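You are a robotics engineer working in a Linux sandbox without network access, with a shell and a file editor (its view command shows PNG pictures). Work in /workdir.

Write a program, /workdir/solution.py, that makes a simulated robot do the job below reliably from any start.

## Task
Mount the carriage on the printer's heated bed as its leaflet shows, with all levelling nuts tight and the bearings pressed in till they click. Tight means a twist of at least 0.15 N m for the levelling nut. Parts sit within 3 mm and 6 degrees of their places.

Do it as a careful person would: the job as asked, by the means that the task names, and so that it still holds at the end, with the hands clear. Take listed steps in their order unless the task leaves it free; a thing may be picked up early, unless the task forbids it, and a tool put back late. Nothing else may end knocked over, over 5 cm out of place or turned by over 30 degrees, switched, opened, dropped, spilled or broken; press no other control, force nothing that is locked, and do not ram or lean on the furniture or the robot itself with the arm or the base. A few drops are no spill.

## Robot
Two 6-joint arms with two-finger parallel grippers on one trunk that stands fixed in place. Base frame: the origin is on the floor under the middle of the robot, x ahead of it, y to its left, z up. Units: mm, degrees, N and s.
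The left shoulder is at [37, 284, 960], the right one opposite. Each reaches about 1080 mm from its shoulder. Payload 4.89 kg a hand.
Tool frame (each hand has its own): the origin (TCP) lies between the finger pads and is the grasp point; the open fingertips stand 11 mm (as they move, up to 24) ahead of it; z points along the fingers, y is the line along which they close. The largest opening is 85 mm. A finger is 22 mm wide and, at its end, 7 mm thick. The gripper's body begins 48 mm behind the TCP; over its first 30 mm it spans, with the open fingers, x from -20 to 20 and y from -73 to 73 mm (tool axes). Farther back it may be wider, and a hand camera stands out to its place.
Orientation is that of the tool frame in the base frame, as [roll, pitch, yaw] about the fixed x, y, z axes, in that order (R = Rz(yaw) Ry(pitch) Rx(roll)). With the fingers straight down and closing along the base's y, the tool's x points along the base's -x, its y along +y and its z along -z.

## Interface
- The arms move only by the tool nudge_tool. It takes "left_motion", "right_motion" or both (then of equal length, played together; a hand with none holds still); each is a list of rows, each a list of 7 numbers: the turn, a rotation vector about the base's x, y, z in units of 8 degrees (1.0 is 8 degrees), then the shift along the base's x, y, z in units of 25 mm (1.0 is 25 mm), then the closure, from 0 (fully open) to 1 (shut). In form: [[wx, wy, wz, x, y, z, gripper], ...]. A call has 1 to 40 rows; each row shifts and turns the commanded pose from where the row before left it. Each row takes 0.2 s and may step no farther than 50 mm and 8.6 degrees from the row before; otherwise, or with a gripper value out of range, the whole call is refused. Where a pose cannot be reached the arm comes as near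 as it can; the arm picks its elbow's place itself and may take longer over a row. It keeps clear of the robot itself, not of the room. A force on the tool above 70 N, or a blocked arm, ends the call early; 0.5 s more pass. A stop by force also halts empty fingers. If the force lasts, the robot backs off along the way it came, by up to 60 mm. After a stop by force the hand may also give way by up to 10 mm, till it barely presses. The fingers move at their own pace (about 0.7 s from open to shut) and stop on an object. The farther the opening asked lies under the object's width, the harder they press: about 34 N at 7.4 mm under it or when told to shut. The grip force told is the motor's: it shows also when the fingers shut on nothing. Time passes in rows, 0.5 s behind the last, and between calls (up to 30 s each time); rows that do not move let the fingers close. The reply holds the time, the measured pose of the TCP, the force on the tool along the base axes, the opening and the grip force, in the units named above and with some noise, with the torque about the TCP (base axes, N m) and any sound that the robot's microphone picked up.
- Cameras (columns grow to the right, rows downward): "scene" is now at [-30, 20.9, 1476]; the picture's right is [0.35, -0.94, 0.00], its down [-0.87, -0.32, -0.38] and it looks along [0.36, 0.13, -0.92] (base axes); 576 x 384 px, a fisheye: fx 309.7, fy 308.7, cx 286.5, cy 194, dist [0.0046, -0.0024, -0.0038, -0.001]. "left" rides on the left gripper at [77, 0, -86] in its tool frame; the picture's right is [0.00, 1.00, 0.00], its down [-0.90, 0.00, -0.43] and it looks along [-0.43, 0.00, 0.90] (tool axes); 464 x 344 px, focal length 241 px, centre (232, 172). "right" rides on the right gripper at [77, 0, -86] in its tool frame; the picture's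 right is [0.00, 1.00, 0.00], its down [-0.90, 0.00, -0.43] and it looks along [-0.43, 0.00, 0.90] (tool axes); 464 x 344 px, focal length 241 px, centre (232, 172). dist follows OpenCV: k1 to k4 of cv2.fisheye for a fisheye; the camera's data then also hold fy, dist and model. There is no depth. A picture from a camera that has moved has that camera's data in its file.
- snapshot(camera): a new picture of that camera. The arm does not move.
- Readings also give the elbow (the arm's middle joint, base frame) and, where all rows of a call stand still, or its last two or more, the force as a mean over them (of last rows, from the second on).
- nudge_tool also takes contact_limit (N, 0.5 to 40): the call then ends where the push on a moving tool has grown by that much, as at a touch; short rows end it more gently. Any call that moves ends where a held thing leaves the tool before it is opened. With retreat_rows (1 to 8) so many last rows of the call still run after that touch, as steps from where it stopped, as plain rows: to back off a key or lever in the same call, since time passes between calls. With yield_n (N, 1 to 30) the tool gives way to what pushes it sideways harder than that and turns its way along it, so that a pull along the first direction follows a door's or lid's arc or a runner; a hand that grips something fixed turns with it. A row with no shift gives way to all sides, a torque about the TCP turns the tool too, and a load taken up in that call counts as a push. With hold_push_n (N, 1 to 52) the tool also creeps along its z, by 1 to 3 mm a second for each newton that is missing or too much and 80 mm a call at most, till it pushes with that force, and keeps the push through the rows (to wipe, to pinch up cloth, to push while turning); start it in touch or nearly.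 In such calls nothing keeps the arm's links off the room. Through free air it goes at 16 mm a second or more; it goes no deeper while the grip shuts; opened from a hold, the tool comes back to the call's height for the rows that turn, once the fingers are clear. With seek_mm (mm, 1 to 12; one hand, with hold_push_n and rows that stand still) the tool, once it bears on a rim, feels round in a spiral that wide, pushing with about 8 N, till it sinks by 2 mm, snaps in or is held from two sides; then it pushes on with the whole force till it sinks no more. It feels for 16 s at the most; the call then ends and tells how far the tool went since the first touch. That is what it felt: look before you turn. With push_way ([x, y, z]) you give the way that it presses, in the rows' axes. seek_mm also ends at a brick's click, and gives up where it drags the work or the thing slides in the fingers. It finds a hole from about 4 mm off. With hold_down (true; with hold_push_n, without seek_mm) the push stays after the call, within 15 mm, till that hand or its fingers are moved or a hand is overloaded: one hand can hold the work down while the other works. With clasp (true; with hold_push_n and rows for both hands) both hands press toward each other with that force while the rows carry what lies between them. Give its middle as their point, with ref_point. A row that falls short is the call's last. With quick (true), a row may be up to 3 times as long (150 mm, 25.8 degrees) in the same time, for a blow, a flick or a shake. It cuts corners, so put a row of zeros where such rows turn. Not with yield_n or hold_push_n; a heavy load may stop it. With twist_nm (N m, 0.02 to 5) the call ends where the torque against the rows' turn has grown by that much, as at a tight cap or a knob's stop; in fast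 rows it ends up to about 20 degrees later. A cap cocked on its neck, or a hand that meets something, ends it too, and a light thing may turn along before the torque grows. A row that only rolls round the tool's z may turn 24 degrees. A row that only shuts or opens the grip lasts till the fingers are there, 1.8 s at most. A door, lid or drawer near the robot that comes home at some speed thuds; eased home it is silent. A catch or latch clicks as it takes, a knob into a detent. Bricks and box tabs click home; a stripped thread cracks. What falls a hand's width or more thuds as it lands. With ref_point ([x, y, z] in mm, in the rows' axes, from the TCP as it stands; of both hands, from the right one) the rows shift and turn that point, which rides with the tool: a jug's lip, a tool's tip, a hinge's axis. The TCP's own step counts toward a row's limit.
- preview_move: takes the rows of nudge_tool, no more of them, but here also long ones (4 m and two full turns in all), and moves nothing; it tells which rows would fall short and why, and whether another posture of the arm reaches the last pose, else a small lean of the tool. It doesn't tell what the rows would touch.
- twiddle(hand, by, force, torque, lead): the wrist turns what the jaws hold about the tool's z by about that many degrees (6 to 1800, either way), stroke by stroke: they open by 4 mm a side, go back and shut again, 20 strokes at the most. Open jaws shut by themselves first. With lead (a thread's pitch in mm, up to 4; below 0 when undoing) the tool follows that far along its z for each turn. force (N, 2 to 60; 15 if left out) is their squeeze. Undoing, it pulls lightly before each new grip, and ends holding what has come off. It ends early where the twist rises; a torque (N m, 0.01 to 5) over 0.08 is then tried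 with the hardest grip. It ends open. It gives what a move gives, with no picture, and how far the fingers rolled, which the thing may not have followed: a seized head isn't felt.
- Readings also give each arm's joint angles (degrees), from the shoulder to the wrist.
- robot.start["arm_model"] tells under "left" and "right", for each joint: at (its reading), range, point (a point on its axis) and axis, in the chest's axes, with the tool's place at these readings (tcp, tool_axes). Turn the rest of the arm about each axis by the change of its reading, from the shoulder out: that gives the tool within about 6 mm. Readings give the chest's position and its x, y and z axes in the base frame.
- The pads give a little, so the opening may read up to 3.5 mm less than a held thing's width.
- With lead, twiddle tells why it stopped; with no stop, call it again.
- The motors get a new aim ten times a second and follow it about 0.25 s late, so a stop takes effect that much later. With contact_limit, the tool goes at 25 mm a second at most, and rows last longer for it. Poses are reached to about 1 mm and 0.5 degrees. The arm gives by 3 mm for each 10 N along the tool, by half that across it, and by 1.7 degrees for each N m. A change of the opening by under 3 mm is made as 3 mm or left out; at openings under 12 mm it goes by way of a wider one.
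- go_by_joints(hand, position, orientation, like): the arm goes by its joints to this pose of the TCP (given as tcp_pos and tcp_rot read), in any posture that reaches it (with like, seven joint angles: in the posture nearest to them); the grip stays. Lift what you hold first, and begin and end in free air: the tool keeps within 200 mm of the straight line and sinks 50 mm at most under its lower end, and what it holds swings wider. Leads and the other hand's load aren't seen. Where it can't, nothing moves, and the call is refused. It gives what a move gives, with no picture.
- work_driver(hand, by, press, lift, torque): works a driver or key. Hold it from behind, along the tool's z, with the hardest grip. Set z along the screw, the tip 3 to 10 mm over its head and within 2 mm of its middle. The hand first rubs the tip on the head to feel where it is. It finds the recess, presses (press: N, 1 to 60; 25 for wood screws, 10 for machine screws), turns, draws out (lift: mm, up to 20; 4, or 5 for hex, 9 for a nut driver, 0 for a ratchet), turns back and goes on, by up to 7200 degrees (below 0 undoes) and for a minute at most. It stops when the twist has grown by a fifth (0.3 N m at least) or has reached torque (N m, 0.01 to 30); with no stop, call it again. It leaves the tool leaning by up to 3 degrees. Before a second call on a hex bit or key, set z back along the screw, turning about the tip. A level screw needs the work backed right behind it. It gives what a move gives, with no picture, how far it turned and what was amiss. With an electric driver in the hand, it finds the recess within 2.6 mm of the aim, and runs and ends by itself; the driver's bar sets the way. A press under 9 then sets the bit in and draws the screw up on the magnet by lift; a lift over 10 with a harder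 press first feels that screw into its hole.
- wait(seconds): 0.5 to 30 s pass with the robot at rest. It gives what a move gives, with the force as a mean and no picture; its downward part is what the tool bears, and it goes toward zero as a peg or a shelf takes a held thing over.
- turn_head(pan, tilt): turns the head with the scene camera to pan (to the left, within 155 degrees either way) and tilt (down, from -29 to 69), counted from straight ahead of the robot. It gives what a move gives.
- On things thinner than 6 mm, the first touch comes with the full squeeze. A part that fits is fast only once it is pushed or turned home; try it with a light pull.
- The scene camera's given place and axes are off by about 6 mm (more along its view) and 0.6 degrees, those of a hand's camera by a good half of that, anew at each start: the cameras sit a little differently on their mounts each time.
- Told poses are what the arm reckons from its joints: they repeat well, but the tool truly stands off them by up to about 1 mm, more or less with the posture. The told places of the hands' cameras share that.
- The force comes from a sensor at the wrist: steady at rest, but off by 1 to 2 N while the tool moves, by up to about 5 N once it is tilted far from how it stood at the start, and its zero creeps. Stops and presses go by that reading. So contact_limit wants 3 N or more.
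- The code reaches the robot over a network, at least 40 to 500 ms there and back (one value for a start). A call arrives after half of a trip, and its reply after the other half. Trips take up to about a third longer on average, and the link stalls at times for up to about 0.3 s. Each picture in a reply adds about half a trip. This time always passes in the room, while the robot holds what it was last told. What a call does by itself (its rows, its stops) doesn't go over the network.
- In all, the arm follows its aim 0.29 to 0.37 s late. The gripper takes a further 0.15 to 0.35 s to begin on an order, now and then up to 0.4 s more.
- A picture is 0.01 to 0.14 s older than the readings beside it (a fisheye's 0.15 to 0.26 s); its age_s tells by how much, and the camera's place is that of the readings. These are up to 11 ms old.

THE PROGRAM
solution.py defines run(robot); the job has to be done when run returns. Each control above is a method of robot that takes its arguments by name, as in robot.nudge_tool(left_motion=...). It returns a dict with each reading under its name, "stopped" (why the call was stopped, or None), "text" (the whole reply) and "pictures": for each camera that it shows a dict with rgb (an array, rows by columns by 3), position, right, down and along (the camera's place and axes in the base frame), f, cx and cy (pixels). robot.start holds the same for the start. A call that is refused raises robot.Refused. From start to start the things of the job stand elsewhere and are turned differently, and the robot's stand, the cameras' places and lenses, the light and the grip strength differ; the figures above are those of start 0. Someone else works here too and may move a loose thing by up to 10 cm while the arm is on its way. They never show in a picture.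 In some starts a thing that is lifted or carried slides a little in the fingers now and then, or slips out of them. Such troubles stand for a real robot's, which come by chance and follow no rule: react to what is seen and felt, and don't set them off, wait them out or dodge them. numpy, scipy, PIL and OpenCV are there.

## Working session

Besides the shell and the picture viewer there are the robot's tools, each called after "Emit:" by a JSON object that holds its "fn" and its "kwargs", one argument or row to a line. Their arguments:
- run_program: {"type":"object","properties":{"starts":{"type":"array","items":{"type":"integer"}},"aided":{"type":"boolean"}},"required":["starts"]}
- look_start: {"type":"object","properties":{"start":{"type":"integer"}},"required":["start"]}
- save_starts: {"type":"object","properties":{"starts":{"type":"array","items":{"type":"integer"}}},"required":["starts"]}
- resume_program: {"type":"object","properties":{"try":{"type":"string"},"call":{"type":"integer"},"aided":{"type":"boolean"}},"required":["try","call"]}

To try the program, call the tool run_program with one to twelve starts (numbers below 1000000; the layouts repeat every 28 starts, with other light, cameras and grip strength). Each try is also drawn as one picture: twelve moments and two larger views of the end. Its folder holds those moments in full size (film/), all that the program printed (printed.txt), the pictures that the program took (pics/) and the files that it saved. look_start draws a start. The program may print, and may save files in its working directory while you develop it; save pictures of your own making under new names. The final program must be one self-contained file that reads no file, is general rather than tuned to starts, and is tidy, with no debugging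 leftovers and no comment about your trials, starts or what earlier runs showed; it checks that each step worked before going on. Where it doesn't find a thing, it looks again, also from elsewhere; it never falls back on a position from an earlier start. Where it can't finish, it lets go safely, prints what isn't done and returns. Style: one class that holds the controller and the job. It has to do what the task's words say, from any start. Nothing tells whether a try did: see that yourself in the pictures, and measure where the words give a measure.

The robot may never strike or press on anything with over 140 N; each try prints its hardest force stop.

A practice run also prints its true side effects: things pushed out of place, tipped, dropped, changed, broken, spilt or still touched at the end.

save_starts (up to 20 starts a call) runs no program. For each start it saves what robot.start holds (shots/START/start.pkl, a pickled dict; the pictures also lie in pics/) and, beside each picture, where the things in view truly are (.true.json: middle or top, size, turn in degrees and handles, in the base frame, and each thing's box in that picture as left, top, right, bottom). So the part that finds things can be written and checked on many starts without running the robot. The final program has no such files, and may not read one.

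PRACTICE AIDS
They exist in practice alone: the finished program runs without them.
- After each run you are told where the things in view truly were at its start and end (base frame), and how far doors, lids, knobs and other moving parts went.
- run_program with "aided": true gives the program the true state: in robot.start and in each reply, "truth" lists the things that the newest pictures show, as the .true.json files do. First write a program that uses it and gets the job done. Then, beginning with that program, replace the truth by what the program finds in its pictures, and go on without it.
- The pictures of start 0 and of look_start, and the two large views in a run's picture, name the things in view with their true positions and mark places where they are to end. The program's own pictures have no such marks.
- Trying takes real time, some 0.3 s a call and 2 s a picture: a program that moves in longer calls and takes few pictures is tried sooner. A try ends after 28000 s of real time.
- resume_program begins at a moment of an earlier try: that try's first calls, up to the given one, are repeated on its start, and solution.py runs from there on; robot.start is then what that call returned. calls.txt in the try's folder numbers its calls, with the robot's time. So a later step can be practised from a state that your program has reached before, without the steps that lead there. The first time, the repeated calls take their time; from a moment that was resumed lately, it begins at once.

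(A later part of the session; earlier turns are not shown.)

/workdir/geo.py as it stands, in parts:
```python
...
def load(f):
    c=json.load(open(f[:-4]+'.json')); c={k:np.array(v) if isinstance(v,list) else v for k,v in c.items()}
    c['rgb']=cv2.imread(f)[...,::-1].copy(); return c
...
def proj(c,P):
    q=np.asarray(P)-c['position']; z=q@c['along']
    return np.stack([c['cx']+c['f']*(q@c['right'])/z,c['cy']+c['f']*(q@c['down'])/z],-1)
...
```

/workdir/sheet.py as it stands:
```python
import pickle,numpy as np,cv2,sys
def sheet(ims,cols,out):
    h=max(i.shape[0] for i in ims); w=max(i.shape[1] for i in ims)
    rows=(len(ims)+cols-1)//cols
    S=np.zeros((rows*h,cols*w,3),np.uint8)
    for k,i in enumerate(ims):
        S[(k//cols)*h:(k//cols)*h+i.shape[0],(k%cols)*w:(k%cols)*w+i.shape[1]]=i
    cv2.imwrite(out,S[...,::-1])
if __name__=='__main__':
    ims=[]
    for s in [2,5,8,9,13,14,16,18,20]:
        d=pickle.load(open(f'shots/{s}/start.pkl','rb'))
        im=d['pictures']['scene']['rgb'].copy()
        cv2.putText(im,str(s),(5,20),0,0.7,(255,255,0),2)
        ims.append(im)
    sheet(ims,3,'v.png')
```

Emit:
{"fn": "run_program", "kwargs": {
  "starts": [41,42,44,48],
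  "aided": true
}}

```text
start 41: the program ran to its end; ended at 87 s after 50 calls; force stops 0; side effects: none; picture: runs/013_start41/film.png
truly, at the start (base frame, mm): heated bed middle [812.0, 23.0, 759.0], turned 92.0 degrees; bed carriage middle [785.0, 275.0, 763.0], turned -176.0 degrees; silicone spacer middle [741.0, 163.0, 749.0], turned 86.0 degrees; silicone spacer middle [629.0, 236.0, 749.0], turned 85.0 degrees; silicone spacer middle [642.0, 20.0, 749.0], turned 61.0 degrees; silicone spacer middle [682.0, -198.0, 749.0], turned -9.0 degrees; levelling nut middle [674.0, -38.0, 747.0], turned 78.0 degrees; linear bearing middle [777.0, -157.0, 747.0], turned -54.0 degrees; levelling nut middle [764.0, -229.0, 747.0], turned 25.0 degrees; linear bearing middle [700.0, -268.0, 747.0], turned -168.0 degrees; levelling nut middle [637.0, 177.0, 747.0], turned -159.0 degrees; linear bearing middle [695.0, -158.0, 747.0], turned -173.0 degrees; levelling nut middle [666.0, -100.0, 747.0], turned -175.0 degrees; linear bearing middle [897.0, -290.0, 747.0], turned 96.0 degrees; red lead middle [680.0, -417.0, 742.0]; bearing rack middle [860.0, -205.0, 743.0], turned -90.0 degrees
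truly, at the end (base frame, mm): heated bed middle [812.0, 23.0, 759.0], turned 92.0 degrees; bed carriage middle [785.0, 275.0, 763.0], turned -176.0 degrees; silicone spacer middle [741.0, 163.0, 749.0], turned 86.0 degrees; silicone spacer middle [642.0, 20.0, 749.0], turned 61.0 degrees; levelling nut middle [674.0, -38.0, 747.0], turned 78.0 degrees; levelling nut middle [764.0, -229.0, 747.0], turned 25.0 degrees; levelling nut middle [637.0, 177.0, 747.0], turned -159.0 degrees; levelling nut middle [666.0, -100.0, 747.0], turned -175.0 degrees; linear bearing middle [897.0, -290.0, 747.0], turned 96.0 degrees; red lead middle [680.0, -417.0, 742.0]; red plug middle [657.0, -532.0, 746.0], turned -180.0 degrees; red plug middle [703.0, -532.0, 746.0], turned 180.0 degrees

start 42: the program ran to its end; ended at 82 s after 49 calls; force stops 0; side effects: none; picture: runs/013_start42/film.png
truly, at the start (base frame, mm): heated bed middle [711.0, 3.0, 759.0], turned -45.0 degrees; bed carriage middle [583.0, 236.0, 763.0], turned 45.0 degrees; silicone spacer middle [607.0, -71.0, 749.0], turned 105.0 degrees; silicone spacer middle [460.0, 101.0, 749.0], turned -92.0 degrees; silicone spacer middle [699.0, 186.0, 749.0], turned -77.0 degrees; levelling nut middle [803.0, -180.0, 747.0], turned -106.0 degrees; linear bearing middle [757.0, -221.0, 747.0], turned -99.0 degrees; levelling nut middle [1037.0, -40.0, 747.0], turned -105.0 degrees; linear bearing middle [795.0, 115.0, 747.0], turned 20.0 degrees; levelling nut middle [644.0, -123.0, 747.0], turned 9.0 degrees; linear bearing middle [952.0, -56.0, 747.0], turned 9.0 degrees; levelling nut middle [871.0, -259.0, 747.0], turned -110.0 degrees; linear bearing middle [756.0, -155.0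, 747.0], turned 15.0 degrees; printer bed leaflet middle [872.0, 239.0, 873.0], turned -45.0 degrees
truly, at the end (base frame, mm): heated bed middle [711.0, 3.0, 759.0], turned -45.0 degrees; bed carriage middle [583.0, 236.0, 763.0], turned 45.0 degrees; silicone spacer middle [607.0, -71.0, 749.0], turned 105.0 degrees; silicone spacer middle [699.0, 186.0, 749.0], turned -77.0 degrees; levelling nut middle [803.0, -180.0, 747.0], turned -106.0 degrees; levelling nut middle [1037.0, -40.0, 747.0], turned -105.0 degrees; linear bearing middle [795.0, 115.0, 747.0], turned 20.0 degrees; levelling nut middle [644.0, -123.0, 747.0], turned 9.0 degrees; linear bearing middle [952.0, -56.0, 747.0], turned 9.0 degrees; levelling nut middle [871.0, -259.0, 747.0], turned -110.0 degrees; linear bearing middle [756.0, -155.0, 747.0], turned 15.0 degrees

start 44: the program ran to its end; ended at 79 s after 60 calls; force stops 0; side effects: none; picture: runs/013_start44/film.png
truly, at the start (base frame, mm): heated bed middle [890.0, 66.0, 759.0], turned 8.0 degrees; bed carriage middle [912.0, 268.0, 763.0], turned 4.0 degrees; silicone spacer middle [687.0, 138.0, 749.0], turned -71.0 degrees; silicone spacer middle [684.0, 60.0, 749.0], turned 68.0 degrees; silicone spacer middle [734.0, 62.0, 749.0], turned -127.0 degrees; silicone spacer middle [697.0, 18.0, 749.0], turned 62.0 degrees; levelling nut middle [680.0, -251.0, 747.0], turned 85.0 degrees; linear bearing middle [722.0, -48.0, 747.0], turned 25.0 degrees; levelling nut middle [784.0, -101.0, 747.0], turned -132.0 degrees; linear bearing middle [751.0, -252.0, 747.0], turned 63.0 degrees; levelling nut middle [719.0, -147.0, 747.0], turned 128.0 degrees; linear bearing middle [824.0, -187.0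, 747.0], turned -151.0 degrees; levelling nut middle [1003.0, -181.0, 747.0], turned 6.0 degrees; red lead middle [730.0, -367.0, 742.0]; red plug middle [707.0, -482.0, 746.0], turned -180.0 degrees; blue lead middle [820.0, -367.0, 742.0]
truly, at the end (base frame, mm): heated bed middle [890.0, 66.0, 759.0], turned 8.0 degrees; bed carriage middle [912.0, 268.0, 763.0], turned 4.0 degrees; silicone spacer middle [687.0, 138.0, 749.0], turned -71.0 degrees; silicone spacer middle [684.0, 60.0, 749.0], turned 68.0 degrees; silicone spacer middle [734.0, 62.0, 749.0], turned -127.0 degrees; silicone spacer middle [697.0, 18.0, 749.0], turned 62.0 degrees; levelling nut middle [680.0, -251.0, 747.0], turned 85.0 degrees; linear bearing middle [722.0, -48.0, 747.0], turned 25.0 degrees; levelling nut middle [784.0, -101.0, 747.0], turned -132.0 degrees; linear bearing middle [751.0, -252.0, 747.0], turned 63.0 degrees; levelling nut middle [719.0, -147.0, 747.0], turned 128.0 degrees; red plug middle [707.0, -482.0, 746.0], turned -180.0 degrees; red lead middle [730.0, -367.0, 742.0]

start 48: the program ran to its end; ended at 82 s after 52 calls; force stops 0; side effects: none; picture: runs/013_start48/film.png
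truly, at the start (base frame, mm): heated bed middle [855.0, -50.0, 759.0], turned -90.0 degrees; bed carriage middle [840.0, 179.0, 763.0], turned -6.0 degrees; silicone spacer middle [707.0, 82.0, 749.0], turned 18.0 degrees; silicone spacer middle [711.0, 16.0, 749.0], turned -114.0 degrees; silicone spacer middle [713.0, 273.0, 749.0], turned -48.0 degrees; silicone spacer middle [680.0, -156.0, 749.0], turned 140.0 degrees; levelling nut middle [774.0, -358.0, 747.0], turned 42.0 degrees; linear bearing middle [969.0, -311.0, 747.0], turned -84.0 degrees; levelling nut middle [976.0, -202.0, 747.0], turned 47.0 degrees; linear bearing middle [675.0, -331.0, 747.0], turned 34.0 degrees; levelling nut middle [717.0, -100.0, 747.0], turned 178.0 degrees; linear bearing middle [705.0, -216.0, 747.0], turned 2.0 degrees; levelling nut middle [686.0, -271.0, 747.0], turned -96.0 degrees; linear bearing middle [810.0, -258.0, 752.0], turned 55.0 degrees; red lead middle [730.0, -467.0, 742.0]; blue lead middle [820.0, -467.0, 742.0]
truly, at the end (base frame, mm): heated bed middle [855.0, -50.0, 759.0], turned -90.0 degrees; bed carriage middle [840.0, 179.0, 763.0], turned -6.0 degrees; silicone spacer middle [707.0, 82.0, 749.0], turned 18.0 degrees; silicone spacer middle [711.0, 16.0, 749.0], turned -114.0 degrees; silicone spacer middle [680.0, -156.0, 749.0], turned 140.0 degrees; levelling nut middle [774.0, -358.0, 747.0], turned 42.0 degrees; linear bearing middle [675.0, -331.0, 747.0], turned 34.0 degrees; levelling nut middle [717.0, -100.0, 747.0], turned 178.0 degrees; levelling nut middle [686.0, -271.0, 747.0], turned -96.0 degrees
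```

```bash
cd /workdir; for d in $(ls -d runs/* | tail -4); do echo $d $(stat -c %w $d | cut -c12-19) $(stat -c %y $d | cut -c12-19) $(tail -1 $d/calls.txt 2>/dev/null); ls $d; done
```

```text
runs/013_start41 17:14:44 17:16:42 50 87.1 s nudge_tool
calls.txt
film
film.png
log.pkl
pics
printed.txt
solution.py
runs/013_start42 17:14:43 17:16:40 49 82.3 s nudge_tool
calls.txt
film
film.png
log.pkl
pics
printed.txt
solution.py
runs/013_start44 17:14:43 17:16:40 60 78.5 s nudge_tool
calls.txt
film
film.png
log.pkl
pics
printed.txt
solution.py
runs/013_start48 17:14:43 17:16:38 52 81.9 s nudge_tool
calls.txt
film
film.png
log.pkl
pics
printed.txt
solution.py
```

Emit:
{"fn": "run_program", "kwargs": {
  "starts": [28,29,33,36,37,46,47,50,51,53,54,55],
  "aided": true
}}

```text
start 28: the program ran to its end; ended at 68 s after 49 calls; force stops 0; side effects: none; picture: runs/014_start28/film.png
truly, at the start (base frame, mm): heated bed middle [827.0, 11.0, 759.0], turned -87.0 degrees; bed carriage middle [833.0, 268.0, 763.0], turned 4.0 degrees; silicone spacer middle [706.0, -27.0, 749.0], turned -150.0 degrees; silicone spacer middle [638.0, 201.0, 749.0], turned -64.0 degrees; silicone spacer middle [696.0, 113.0, 749.0], turned 33.0 degrees; silicone spacer middle [710.0, -280.0, 749.0], turned 37.0 degrees; levelling nut middle [675.0, -89.0, 747.0], turned 10.0 degrees; linear bearing middle [646.0, -190.0, 747.0], turned 7.0 degrees; levelling nut middle [723.0, -229.0, 747.0], turned 131.0 degrees; linear bearing middle [625.0, -293.0, 747.0], turned 160.0 degrees; levelling nut middle [785.0, -171.0, 747.0], turned 105.0 degrees; linear bearing middle [790.0, -221.0, 747.0], turned 13.0 degrees; levelling nut middle [885.0, -299.0, 747.0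], turned 125.0 degrees; linear bearing middle [907.0, -132.0, 747.0], turned -88.0 degrees; red lead middle [680.0, -417.0, 742.0]; blue lead middle [770.0, -417.0, 742.0]
truly, at the end (base frame, mm): heated bed middle [827.0, 11.0, 759.0], turned -87.0 degrees; bed carriage middle [833.0, 268.0, 763.0], turned 4.0 degrees; silicone spacer middle [706.0, -27.0, 749.0], turned -150.0 degrees; levelling nut middle [675.0, -89.0, 747.0], turned 10.0 degrees; linear bearing middle [646.0, -190.0, 747.0], turned 7.0 degrees; levelling nut middle [723.0, -229.0, 747.0], turned 131.0 degrees; levelling nut middle [785.0, -171.0, 747.0], turned 105.0 degrees; levelling nut middle [885.0, -299.0, 747.0], turned 125.0 degrees; linear bearing middle [907.0, -132.0, 747.0], turned -88.0 degrees; red lead middle [680.0, -417.0, 742.0]; red plug middle [657.0, -532.0, 746.0], turned -180.0 degrees; red plug middle [703.0, -532.0, 746.0], turned 180.0 degrees

start 29: the program ran to its end; ended at 83 s after 53 calls; force stops 0; side effects: none; picture: runs/014_start29/film.png
truly, at the start (base frame, mm): heated bed middle [742.0, -27.0, 759.0], turned -90.0 degrees; bed carriage middle [851.0, 265.0, 763.0], turned -65.0 degrees; silicone spacer middle [939.0, -22.0, 749.0], turned -166.0 degrees; silicone spacer middle [674.0, 227.0, 749.0], turned -54.0 degrees; silicone spacer middle [624.0, -85.0, 749.0], turned 23.0 degrees; silicone spacer middle [676.0, 129.0, 749.0], turned -35.0 degrees; levelling nut middle [647.0, -185.0, 747.0], turned -168.0 degrees; linear bearing middle [788.0, -210.0, 747.0], turned 40.0 degrees; levelling nut middle [714.0, -298.0, 747.0], turned 107.0 degrees; linear bearing middle [632.0, -268.0, 747.0], turned 25.0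 degrees; levelling nut middle [727.0, -234.0, 747.0], turned 38.0 degrees; linear bearing middle [942.0, -89.0, 747.0], turned -111.0 degrees; levelling nut middle [962.0, -279.0, 747.0], turned 108.0 degrees; linear bearing middle [929.0, 45.0, 747.0], turned 136.0 degrees; carriage rest middle [802.0, 229.0, 746.0], turned 35.0 degrees; red lead middle [680.0, -417.0, 742.0]
truly, at the end (base frame, mm): heated bed middle [742.0, -27.0, 759.0], turned -90.0 degrees; bed carriage middle [851.0, 265.0, 763.0], turned -65.0 degrees; silicone spacer middle [939.0, -22.0, 749.0], turned -166.0 degrees; silicone spacer middle [624.0, -85.0, 749.0], turned 23.0 degrees; levelling nut middle [647.0, -185.0, 747.0], turned -168.0 degrees; levelling nut middle [714.0, -298.0, 747.0], turned 107.0 degrees; levelling nut middle [727.0, -234.0, 747.0], turned 38.0 degrees; linear bearing middle [942.0, -89.0, 747.0], turned -111.0 degrees; linear bearing middle [929.0, 45.0, 747.0], turned 136.0 degrees; red lead middle [680.0, -417.0, 742.0]; red plug middle [657.0, -532.0, 746.0], turned -180.0 degrees; red plug middle [703.0, -532.0, 746.0], turned 180.0 degrees

start 33: the program ran to its end; ended at 80 s after 53 calls; force stops 0; side effects: none; picture: runs/014_start33/film.png
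truly, at the start (base frame, mm): heated bed middle [711.0, 16.0, 759.0], turned -54.0 degrees; bed carriage middle [521.0, 183.0, 763.0], turned 47.0 degrees; silicone spacer middle [660.0, -153.0, 749.0], turned -172.0 degrees; silicone spacer middle [557.0, -33.0, 749.0], turned 152.0 degrees; silicone spacer middle [459.0, 45.0, 749.0], turned 47.0 degrees; silicone spacer middle [500.0, -12.0, 749.0], turned -30.0 degrees; levelling nut middle [747.0, -192.0, 747.0], turned -127.0 degrees; linear bearing middle [811.0, -168.0, 747.0], turned -171.0 degrees; levelling nut middle [823.0, -288.0, 747.0], turned 165.0 degrees; linear bearing middle [919.0, -4.0, 747.0], turned 16.0 degrees; levelling nut middle [708.0, -247.0, 747.0], turned 131.0 degrees; linear bearing middle [994.0, -18.0, 747.0], turned 24.0 degrees; levelling nut middle [594.0, -119.0, 747.0], turned -110.0 degrees; linear bearing middle [1023.0, -118.0, 747.0], turned -41.0 degrees; printer bed leaflet middle [882.0, 246.0, 873.0], turned -51.0 degrees
truly, at the end (base frame, mm): heated bed middle [711.0, 16.0, 759.0], turned -54.0 degrees; bed carriage middle [521.0, 183.0, 763.0], turned 47.0 degrees; silicone spacer middle [660.0, -153.0, 749.0], turned -172.0 degrees; silicone spacer middle [557.0, -33.0, 749.0], turned 152.0 degrees; silicone spacer middle [500.0, -12.0, 749.0], turned -30.0 degrees; levelling nut middle [747.0, -192.0, 747.0], turned -127.0 degrees; levelling nut middle [823.0, -288.0, 747.0], turned 165.0 degrees; linear bearing middle [919.0, -4.0, 747.0], turned 16.0 degrees; levelling nut middle [708.0, -247.0, 747.0], turned 131.0 degrees; linear bearing middle [994.0, -18.0, 747.0], turned 24.0 degrees; levelling nut middle [594.0, -119.0, 747.0], turned -110.0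 degrees; linear bearing middle [1023.0, -118.0, 747.0], turned -41.0 degrees

start 36: the program ran to its end; ended at 79 s after 51 calls; force stops 0; side effects: none; picture: runs/014_start36/film.png
truly, at the start (base frame, mm): heated bed middle [640.0, -67.0, 759.0], turned -45.0 degrees; bed carriage middle [493.0, 83.0, 763.0], turned 40.0 degrees; levelling nut middle [550.0, -194.0, 747.0], turned 61.0 degrees; linear bearing middle [767.0, -2.0, 747.0], turned -85.0 degrees; levelling nut middle [712.0, -272.0, 747.0], turned 164.0 degrees; linear bearing middle [623.0, -235.0, 747.0], turned -125.0 degrees; levelling nut middle [727.0, -352.0, 747.0], turned 73.0 degrees; linear bearing middle [649.0, -290.0, 747.0], turned -72.0 degrees; levelling nut middle [940.0, -129.0, 747.0], turned 116.0 degrees; linear bearing middle [494.0, -116.0, 747.0], turned -27.0 degrees; printer bed leaflet middle [793.0, 182.0, 873.0], turned -52.0 degrees; red lead middle [846.0, -450.0, 742.0]; blue lead middle [910.0, -387.0, 742.0]; bearing rack middle [824.0, -173.0, 743.0], turned -45.0 degrees; red plug middle [944.0, -516.0, 746.0], turned -135.0 degrees; blue plug middle [975.0, -485.0, 746.0], turned -135.0 degrees
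truly, at the end (base frame, mm): heated bed middle [640.0, -67.0, 759.0], turned -45.0 degrees; bed carriage middle [493.0, 83.0, 763.0], turned 40.0 degrees; silicone spacer middle [348.0, 9.0, 749.0], turned -5.0 degrees; levelling nut middle [550.0, -194.0, 747.0], turned 61.0 degrees; linear bearing middle [767.0, -2.0, 747.0], turned -85.0 degrees; levelling nut middle [712.0, -272.0, 747.0], turned 164.0 degrees; linear bearing middle [623.0, -235.0, 747.0], turned -125.0 degrees; levelling nut middle [727.0, -352.0, 747.0], turned 73.0 degrees; linear bearing middle [494.0, -116.0, 747.0], turned -27.0 degrees

start 37: the program ran to its end; ended at 81 s after 53 calls; force stops 0; side effects: none; picture: runs/014_start37/film.png
truly, at the start (base frame, mm): heated bed middle [812.0, -46.0, 759.0], turned -90.0 degrees; bed carriage middle [786.0, 166.0, 763.0], turned -90.0 degrees; silicone spacer middle [665.0, 80.0, 749.0], turned -74.0 degrees; silicone spacer middle [941.0, -23.0, 749.0], turned -122.0 degrees; silicone spacer middle [642.0, -194.0, 749.0], turned -166.0 degrees; silicone spacer middle [676.0, 186.0, 749.0], turned -7.0 degrees; levelling nut middle [649.0, -92.0, 747.0], turned -50.0 degrees; linear bearing middle [931.0, -344.0, 747.0], turned 55.0 degrees; levelling nut middle [758.0, -271.0, 747.0], turned -104.0 degrees; linear bearing middle [736.0, -186.0, 747.0], turned -160.0 degrees; levelling nut middle [665.0, -268.0, 747.0], turned -165.0 degrees; levelling nut middle [969.0, -249.0, 747.0], turned -30.0 degrees; linear bearing middle [735.0, -333.0, 747.0], turned 30.0 degrees; carriage rest middle [815.0, 170.0, 746.0], turned -2.0 degrees; red lead middle [680.0, -467.0, 742.0]; red plug middle [657.0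, -582.0, 746.0], turned -180.0 degrees
truly, at the end (base frame, mm): heated bed middle [812.0, -46.0, 759.0], turned -90.0 degrees; bed carriage middle [786.0, 166.0, 763.0], turned -90.0 degrees; silicone spacer middle [941.0, -23.0, 749.0], turned -122.0 degrees; silicone spacer middle [642.0, -194.0, 749.0], turned -166.0 degrees; levelling nut middle [649.0, -92.0, 747.0], turned -50.0 degrees; linear bearing middle [931.0, -344.0, 747.0], turned 55.0 degrees; levelling nut middle [758.0, -271.0, 747.0], turned -104.0 degrees; levelling nut middle [665.0, -268.0, 747.0], turned -165.0 degrees; levelling nut middle [969.0, -249.0, 747.0], turned -30.0 degrees; linear bearing middle [735.0, -333.0, 747.0], turned 30.0 degrees; red lead middle [680.0, -467.0, 742.0]; red plug middle [657.0, -582.0, 746.0], turned -180.0 degrees

start 46: the program ran to its end; ended at 67 s after 52 calls; force stops 0; side effects: none; picture: runs/014_start46/film.png
truly, at the start (base frame, mm): heated bed middle [873.0, -56.0, 759.0], turned -175.0 degrees; bed carriage middle [858.0, 181.0, 763.0], turned 13.0 degrees; silicone spacer middle [711.0, 164.0, 749.0], turned -157.0 degrees; silicone spacer middle [705.0, 260.0, 749.0], turned -92.0 degrees; silicone spacer middle [692.0, 48.0, 749.0], turned 30.0 degrees; silicone spacer middle [704.0, 90.0, 749.0], turned 8.0 degrees; levelling nut middle [701.0, -98.0, 747.0], turned -175.0 degrees; linear bearing middle [826.0, -326.0, 747.0], turned -73.0 degrees; levelling nut middle [742.0, -234.0, 747.0], turned -116.0 degrees; linear bearing middle [1000.0, -193.0, 747.0], turned 14.0 degrees; levelling nut middle [679.0, -236.0, 747.0], turned 168.0 degrees; linear bearing middle [721.0, -174.0, 747.0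], turned 59.0 degrees; levelling nut middle [770.0, -345.0, 747.0], turned 16.0 degrees; linear bearing middle [835.0, -212.0, 747.0], turned 97.0 degrees; red lead middle [730.0, -467.0, 742.0]; red plug middle [707.0, -582.0, 746.0], turned -180.0 degrees
truly, at the end (base frame, mm): heated bed middle [873.0, -56.0, 759.0], turned -175.0 degrees; bed carriage middle [858.0, 181.0, 763.0], turned 13.0 degrees; silicone spacer middle [692.0, 48.0, 749.0], turned 30.0 degrees; levelling nut middle [701.0, -98.0, 747.0], turned -175.0 degrees; linear bearing middle [826.0, -326.0, 747.0], turned -73.0 degrees; levelling nut middle [742.0, -234.0, 747.0], turned -116.0 degrees; levelling nut middle [679.0, -236.0, 747.0], turned 168.0 degrees; levelling nut middle [770.0, -345.0, 747.0], turned 16.0 degrees

start 47: the program ran to its end; ended at 85 s after 55 calls; force stops 0; side effects: none; picture: runs/014_start47/film.png
truly, at the start (base frame, mm): heated bed middle [767.0, -17.0, 759.0], turned -90.0 degrees; bed carriage middle [814.0, 223.0, 763.0], turned 122.0 degrees; silicone spacer middle [617.0, -96.0, 749.0], turned -149.0 degrees; silicone spacer middle [641.0, 256.0, 749.0], turned -38.0 degrees; silicone spacer middle [614.0, 316.0, 749.0], turned 108.0 degrees; silicone spacer middle [652.0, 157.0, 749.0], turned -54.0 degrees; levelling nut middle [896.0, 22.0, 747.0], turned -91.0 degrees; linear bearing middle [639.0, -143.0, 747.0], turned -93.0 degrees; levelling nut middle [634.0, 30.0, 747.0], turned 100.0 degrees; levelling nut middle [759.0, -263.0, 747.0], turned -53.0 degrees; linear bearing middle [894.0, -81.0, 747.0], turned -123.0 degrees; levelling nut middle [679.0, -254.0, 747.0], turned -163.0 degrees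; linear bearing middle [698.0, -208.0, 747.0], turned 172.0 degrees; red lead middle [680.0, -417.0, 742.0]; blue lead middle [770.0, -417.0, 742.0]; red plug middle [703.0, -532.0, 746.0], turned 180.0 degrees
truly, at the end (base frame, mm): heated bed middle [767.0, -17.0, 759.0], turned -90.0 degrees; bed carriage middle [814.0, 223.0, 763.0], turned 122.0 degrees; silicone spacer middle [617.0, -96.0, 749.0], turned -149.0 degrees; levelling nut middle [896.0, 22.0, 747.0], turned -91.0 degrees; linear bearing middle [639.0, -143.0, 747.0], turned -93.0 degrees; levelling nut middle [634.0, 30.0, 747.0], turned 100.0 degrees; linear bearing middle [962.0, -228.0, 747.0], turned 89.0 degrees; levelling nut middle [759.0, -263.0, 747.0], turned -53.0 degrees; linear bearing middle [894.0, -81.0, 747.0], turned -123.0 degrees; levelling nut middle [679.0, -254.0, 747.0], turned -163.0 degrees; red lead middle [680.0, -417.0, 742.0]; red plug middle [657.0, -532.0, 746.0], turned -180.0 degrees; red plug middle [703.0, -532.0, 746.0], turned 180.0 degrees

start 50: the program ran to its end; ended at 77 s after 55 calls; force stops 0; side effects: none; picture: runs/014_start50/film.png
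truly, at the start (base frame, mm): heated bed middle [790.0, -101.0, 759.0], turned -94.0 degrees; bed carriage middle [851.0, 121.0, 763.0], turned 171.0 degrees; silicone spacer middle [934.0, -34.0, 749.0], turned 141.0 degrees; silicone spacer middle [656.0, -146.0, 749.0], turned -1.0 degrees; silicone spacer middle [690.0, 35.0, 749.0], turned 124.0 degrees; silicone spacer middle [728.0, -280.0, 749.0], turned 170.0 degrees; levelling nut middle [927.0, -188.0, 747.0], turned 73.0 degrees; linear bearing middle [731.0, -390.0, 747.0], turned -95.0 degrees; levelling nut middle [684.0, -312.0, 747.0], turned -12.0 degrees; linear bearing middle [636.0, -100.0, 747.0], turned 49.0 degrees; levelling nut middle [1020.0, -296.0, 747.0], turned -7.0 degrees; linear bearing middle [783.0, -306.0, 747.0], turned -20.0 degrees; levelling nut middle [653.0, -246.0, 747.0], turned 66.0 degrees; linear bearing middle [784.0, -251.0, 747.0], turned -85.0 degrees; carriage rest middle [806.0, 132.0, 746.0], turned -12.0 degrees; red lead middle [680.0, -517.0, 742.0]
truly, at the end (base frame, mm): heated bed middle [790.0, -101.0, 759.0], turned -94.0 degrees; bed carriage middle [851.0, 121.0, 763.0], turned 171.0 degrees; silicone spacer middle [934.0, -34.0, 749.0], turned 141.0 degrees; silicone spacer middle [656.0, -146.0, 749.0], turned -1.0 degrees; silicone spacer middle [690.0, 35.0, 749.0], turned 124.0 degrees; silicone spacer middle [728.0, -280.0, 749.0], turned 170.0 degrees; linear bearing middle [731.0, -390.0, 747.0], turned -95.0 degrees; levelling nut middle [684.0, -312.0, 747.0], turned -12.0 degrees; linear bearing middle [636.0, -100.0, 747.0], turned 49.0 degrees; linear bearing middle [783.0, -306.0, 747.0], turned -20.0 degrees; levelling nut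 middle [653.0, -246.0, 747.0], turned 66.0 degrees; linear bearing middle [784.0, -251.0, 747.0], turned -85.0 degrees; red lead middle [680.0, -517.0, 742.0]

start 51: the program ran to its end; ended at 70 s after 54 calls; force stops 0; side effects: none; picture: runs/014_start51/film.png
truly, at the start (base frame, mm): heated bed middle [721.0, -88.0, 759.0], turned -126.0 degrees; bed carriage middle [518.0, 117.0, 763.0], turned -20.0 degrees; silicone spacer middle [499.0, -78.0, 749.0], turned 164.0 degrees; silicone spacer middle [561.0, -42.0, 749.0], turned 97.0 degrees; silicone spacer middle [626.0, 28.0, 749.0], turned -149.0 degrees; levelling nut middle [971.0, -111.0, 747.0], turned 61.0 degrees; linear bearing middle [872.0, -39.0, 747.0], turned -28.0 degrees; levelling nut middle [760.0, -349.0, 747.0], turned -143.0 degrees; linear bearing middle [698.0, -291.0, 747.0], turned -172.0 degrees; levelling nut middle [788.0, -292.0, 747.0], turned -2.0 degrees; linear bearing middle [815.0, 46.0, 747.0], turned 97.0 degrees; levelling nut middle [647.0, -255.0, 747.0], turned 175.0 degrees; linear bearing middle [771.0, -233.0, 747.0], turned -166.0 degrees; carriage rest middle [540.0, 92.0, 746.0], turned 69.0 degrees; printer bed leaflet middle [864.0, 185.0, 873.0], turned -43.0 degrees; red lead middle [917.0, -450.0, 742.0]
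truly, at the end (base frame, mm): heated bed middle [721.0, -88.0, 759.0], turned -126.0 degrees; bed carriage middle [518.0, 117.0, 763.0], turned -20.0 degrees; silicone spacer middle [499.0, -78.0, 749.0], turned 164.0 degrees; silicone spacer middle [561.0, -42.0, 749.0], turned 97.0 degrees; silicone spacer middle [626.0, 28.0, 749.0], turned -149.0 degrees; levelling nut middle [971.0, -111.0, 747.0], turned 61.0 degrees; linear bearing middle [872.0, -39.0, 747.0], turned -28.0 degrees; levelling nut middle [760.0, -349.0, 747.0], turned -143.0 degrees; levelling nut middle [788.0, -292.0, 747.0], turned -2.0 degrees; linear bearing middle [815.0, 46.0, 747.0], turned 97.0 degrees; levelling nut middle [647.0, -255.0, 747.0], turned 175.0 degrees; carriage rest middle [540.0, 92.0, 746.0], turned 69.0 degrees

start 53: the program ran to its end; ended at 76 s after 49 calls; force stops 0; side effects: none; picture: runs/014_start53/film.png
truly, at the start (base frame, mm): heated bed middle [625.0, -68.0, 759.0], turned -45.0 degrees; bed carriage middle [467.0, 130.0, 763.0], turned 48.0 degrees; silicone spacer middle [408.0, -71.0, 749.0], turned 131.0 degrees; silicone spacer middle [545.0, -228.0, 749.0], turned 141.0 degrees; silicone spacer middle [479.0, -111.0, 749.0], turned -32.0 degrees; levelling nut middle [806.0, -290.0, 747.0], turned 24.0 degrees; linear bearing middle [725.0, -269.0, 747.0], turned -104.0 degrees; levelling nut middle [633.0, -281.0, 747.0], turned 26.0 degrees; linear bearing middle [900.0, -221.0, 747.0], turned 112.0 degrees; levelling nut middle [945.0, -133.0, 747.0], turned -61.0 degrees; linear bearing middle [740.0, 39.0, 747.0], turned -176.0 degrees; levelling nut middle [830.0, -31.0, 747.0], turned 68.0 degrees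; linear bearing middle [761.0, -442.0, 747.0], turned -73.0 degrees; printer bed leaflet middle [901.0, 127.0, 873.0], turned -44.0 degrees; red lead middle [846.0, -450.0, 742.0]; bearing rack middle [824.0, -173.0, 743.0], turned -45.0 degrees
truly, at the end (base frame, mm): heated bed middle [625.0, -68.0, 759.0], turned -45.0 degrees; bed carriage middle [467.0, 130.0, 763.0], turned 48.0 degrees; silicone spacer middle [408.0, -71.0, 749.0], turned 131.0 degrees; silicone spacer middle [545.0, -228.0, 749.0], turned 141.0 degrees; silicone spacer middle [479.0, -111.0, 749.0], turned -32.0 degrees; levelling nut middle [806.0, -290.0, 747.0], turned 24.0 degrees; levelling nut middle [633.0, -281.0, 747.0], turned 26.0 degrees; linear bearing middle [900.0, -221.0, 747.0], turned 112.0 degrees; linear bearing middle [740.0, 39.0, 747.0], turned -176.0 degrees; levelling nut middle [830.0, -31.0, 747.0], turned 68.0 degrees; linear bearing middle [761.0, -442.0, 747.0], turned -73.0 degrees

start 54: the program ran to its end; ended at 67 s after 49 calls; force stops 0; side effects: none; picture: runs/014_start54/film.png
truly, at the start (base frame, mm): heated bed middle [860.0, -92.0, 759.0], turned -84.0 degrees; bed carriage middle [837.0, 176.0, 763.0], turned 89.0 degrees; silicone spacer middle [680.0, 54.0, 749.0], turned 113.0 degrees; silicone spacer middle [722.0, 53.0, 749.0], turned -115.0 degrees; silicone spacer middle [689.0, -297.0, 749.0], turned 151.0 degrees; silicone spacer middle [991.0, -83.0, 749.0], turned -16.0 degrees; levelling nut middle [717.0, -154.0, 747.0], turned 140.0 degrees; linear bearing middle [818.0, -250.0, 747.0], turned -70.0 degrees; levelling nut middle [879.0, -379.0, 747.0], turned -90.0 degrees; linear bearing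 middle [815.0, -411.0, 747.0], turned 5.0 degrees; levelling nut middle [774.0, -347.0, 747.0], turned 151.0 degrees; linear bearing middle [1003.0, -227.0, 747.0], turned 63.0 degrees; levelling nut middle [755.0, -285.0, 747.0], turned 59.0 degrees; red lead middle [730.0, -517.0, 742.0]; red plug middle [707.0, -632.0, 746.0], turned -180.0 degrees; red plug middle [753.0, -632.0, 746.0], turned 180.0 degrees
truly, at the end (base frame, mm): heated bed middle [860.0, -92.0, 759.0], turned -84.0 degrees; bed carriage middle [837.0, 176.0, 763.0], turned 89.0 degrees; silicone spacer middle [680.0, 54.0, 749.0], turned 113.0 degrees; silicone spacer middle [722.0, 53.0, 749.0], turned -115.0 degrees; silicone spacer middle [991.0, -83.0, 749.0], turned -16.0 degrees; levelling nut middle [717.0, -154.0, 747.0], turned 140.0 degrees; levelling nut middle [879.0, -379.0, 747.0], turned -90.0 degrees; linear bearing middle [815.0, -411.0, 747.0], turned 5.0 degrees; levelling nut middle [774.0, -347.0, 747.0], turned 151.0 degrees; levelling nut middle [755.0, -285.0, 747.0], turned 59.0 degrees

start 55: the program ran to its end; ended at 84 s after 55 calls; force stops 0; side effects: none; picture: runs/014_start55/film.png
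truly, at the start (base frame, mm): heated bed middle [804.0, 111.0, 759.0], turned -92.0 degrees; bed carriage middle [844.0, 362.0, 763.0], turned -77.0 degrees; silicone spacer middle [635.0, 246.0, 749.0], turned -60.0 degrees; silicone spacer middle [678.0, 140.0, 749.0], turned 67.0 degrees; silicone spacer middle [621.0, -63.0, 749.0], turned -151.0 degrees; silicone spacer middle [642.0, 54.0, 749.0], turned -99.0 degrees; levelling nut middle [749.0, -110.0, 747.0], turned -129.0 degrees; linear bearing middle [961.0, 175.0, 747.0], turned -68.0 degrees; levelling nut middle [675.0, -30.0, 747.0], turned 170.0 degrees; linear bearing middle [745.0, -49.0, 747.0], turned -164.0 degrees; levelling nut middle [950.0, -205.0, 747.0], turned -151.0 degrees; linear bearing middle [773.0, -213.0, 747.0], turned 174.0 degrees; levelling nut middle [945.0, -73.0, 747.0], turned -121.0 degrees; linear bearing middle [676.0, -170.0, 747.0], turned -137.0 degrees; red lead middle [680.0, -317.0, 742.0]; blue lead middle [770.0, -317.0, 742.0]
truly, at the end (base frame, mm): heated bed middle [804.0, 111.0, 759.0], turned -92.0 degrees; bed carriage middle [844.0, 362.0, 763.0], turned -77.0 degrees; silicone spacer middle [621.0, -63.0, 749.0], turned -151.0 degrees; silicone spacer middle [642.0, 54.0, 749.0], turned -99.0 degrees; levelling nut middle [749.0, -110.0, 747.0], turned -129.0 degrees; linear bearing middle [961.0, 175.0, 747.0], turned -68.0 degrees; levelling nut middle [675.0, -30.0, 747.0], turned 170.0 degrees; linear bearing middle [745.0, -49.0, 747.0], turned -164.0 degrees; linear bearing middle [676.0, -170.0, 747.0], turned -137.0 degrees; red plug middle [657.0, -432.0, 746.0], turned -180.0 degrees; yellow plug middle [657.0, -527.0, 746.0],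 turned 0.0 degrees; red lead middle [680.0, -317.0, 742.0]; red plug middle [703.0, -432.0, 746.0], turned 180.0 degrees; yellow plug middle [703.0, -527.0, 746.0], turned 0.0 degrees
```

```bash
cd /workdir; python3 - <<'E'
import pickle,cv2
from sheet import sheet
L=pickle.load(open('runs/013_start42/log.pkl','rb'))
ims=[]
for x in L:
    if x['hand']=='scene':continue
    im=x['pic']['rgb'].copy(); cv2.putText(im,x['tag']+' '+x['hand'],(3,14),0,.5,(255,255,0),1); ims.append(im)
sheet(ims[:20],4,'v.png')
E
```

```text
(no output)
```

View /workdir/v.png

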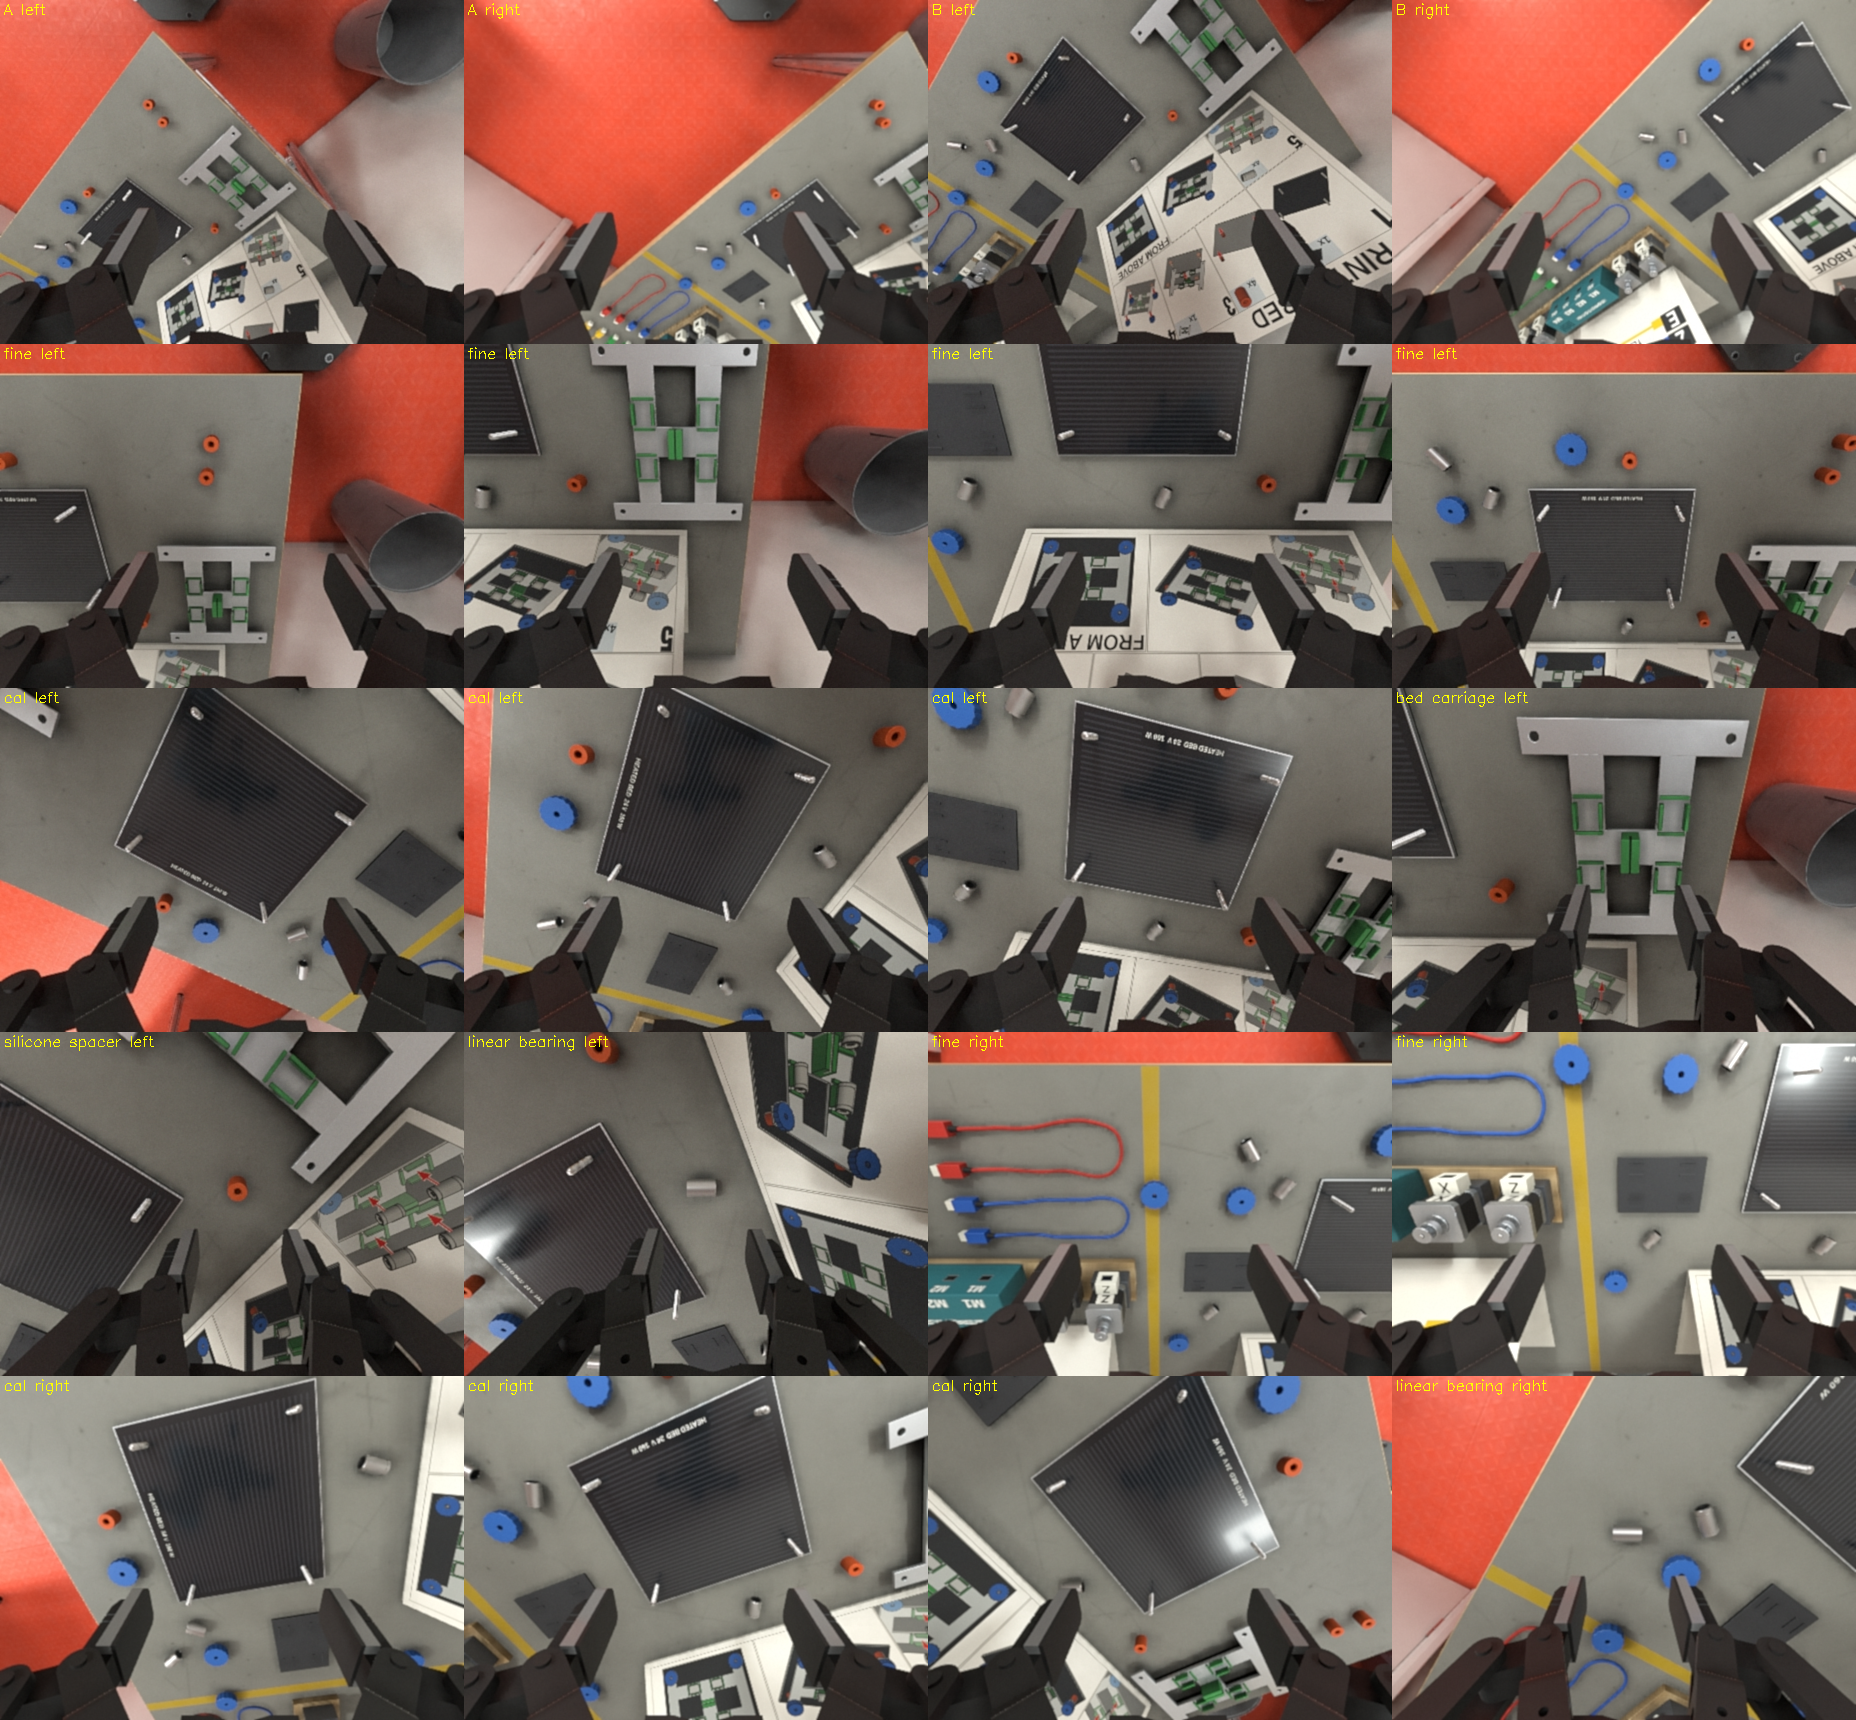

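```bash
cd /workdir
cat > data.py <<'E'
import pickle,glob,json,numpy as np
def logs():
    out={}
    for f in sorted(glob.glob('runs/01[34]_start*/log.pkl')):
        s=int(f.split('start')[1].split('/')[0]); L=pickle.load(open(f,'rb'))
        T=[]
        for x in L:
            for t in x['truth']:
                if not any(t['name']==u['name'] and np.linalg.norm(np.subtract(t['centre'],u['centre']))<5 for u in T): T.append(t)
        out[s]=(L,T)
    return out
E
python3 - <<'E'
from data import *; from geo import *; from sheet import sheet
D=logs(); ims=[]
for s,(L,T) in D.items():
    for x in L:
        if x['tag']=='linear bearing':
            c=x['pic']; b=min([t for t in T if t['name']=='linear bearing'],key=lambda t:np.linalg.norm(np.array(t['centre'][:2])-x['pose'][0][:2]))
            u,v=proj(c,b['centre']).astype(int)
            if 30<u<430 and 30<v<310:
                ims.append(cv2.resize(c['rgb'][v-30:v+30,u-30:u+30],None,fx=2.5,fy=2.5,interpolation=cv2.INTER_CUBIC))
print(len(ims)); sheet(ims,10,'v.png')
E
```

```text
62
```

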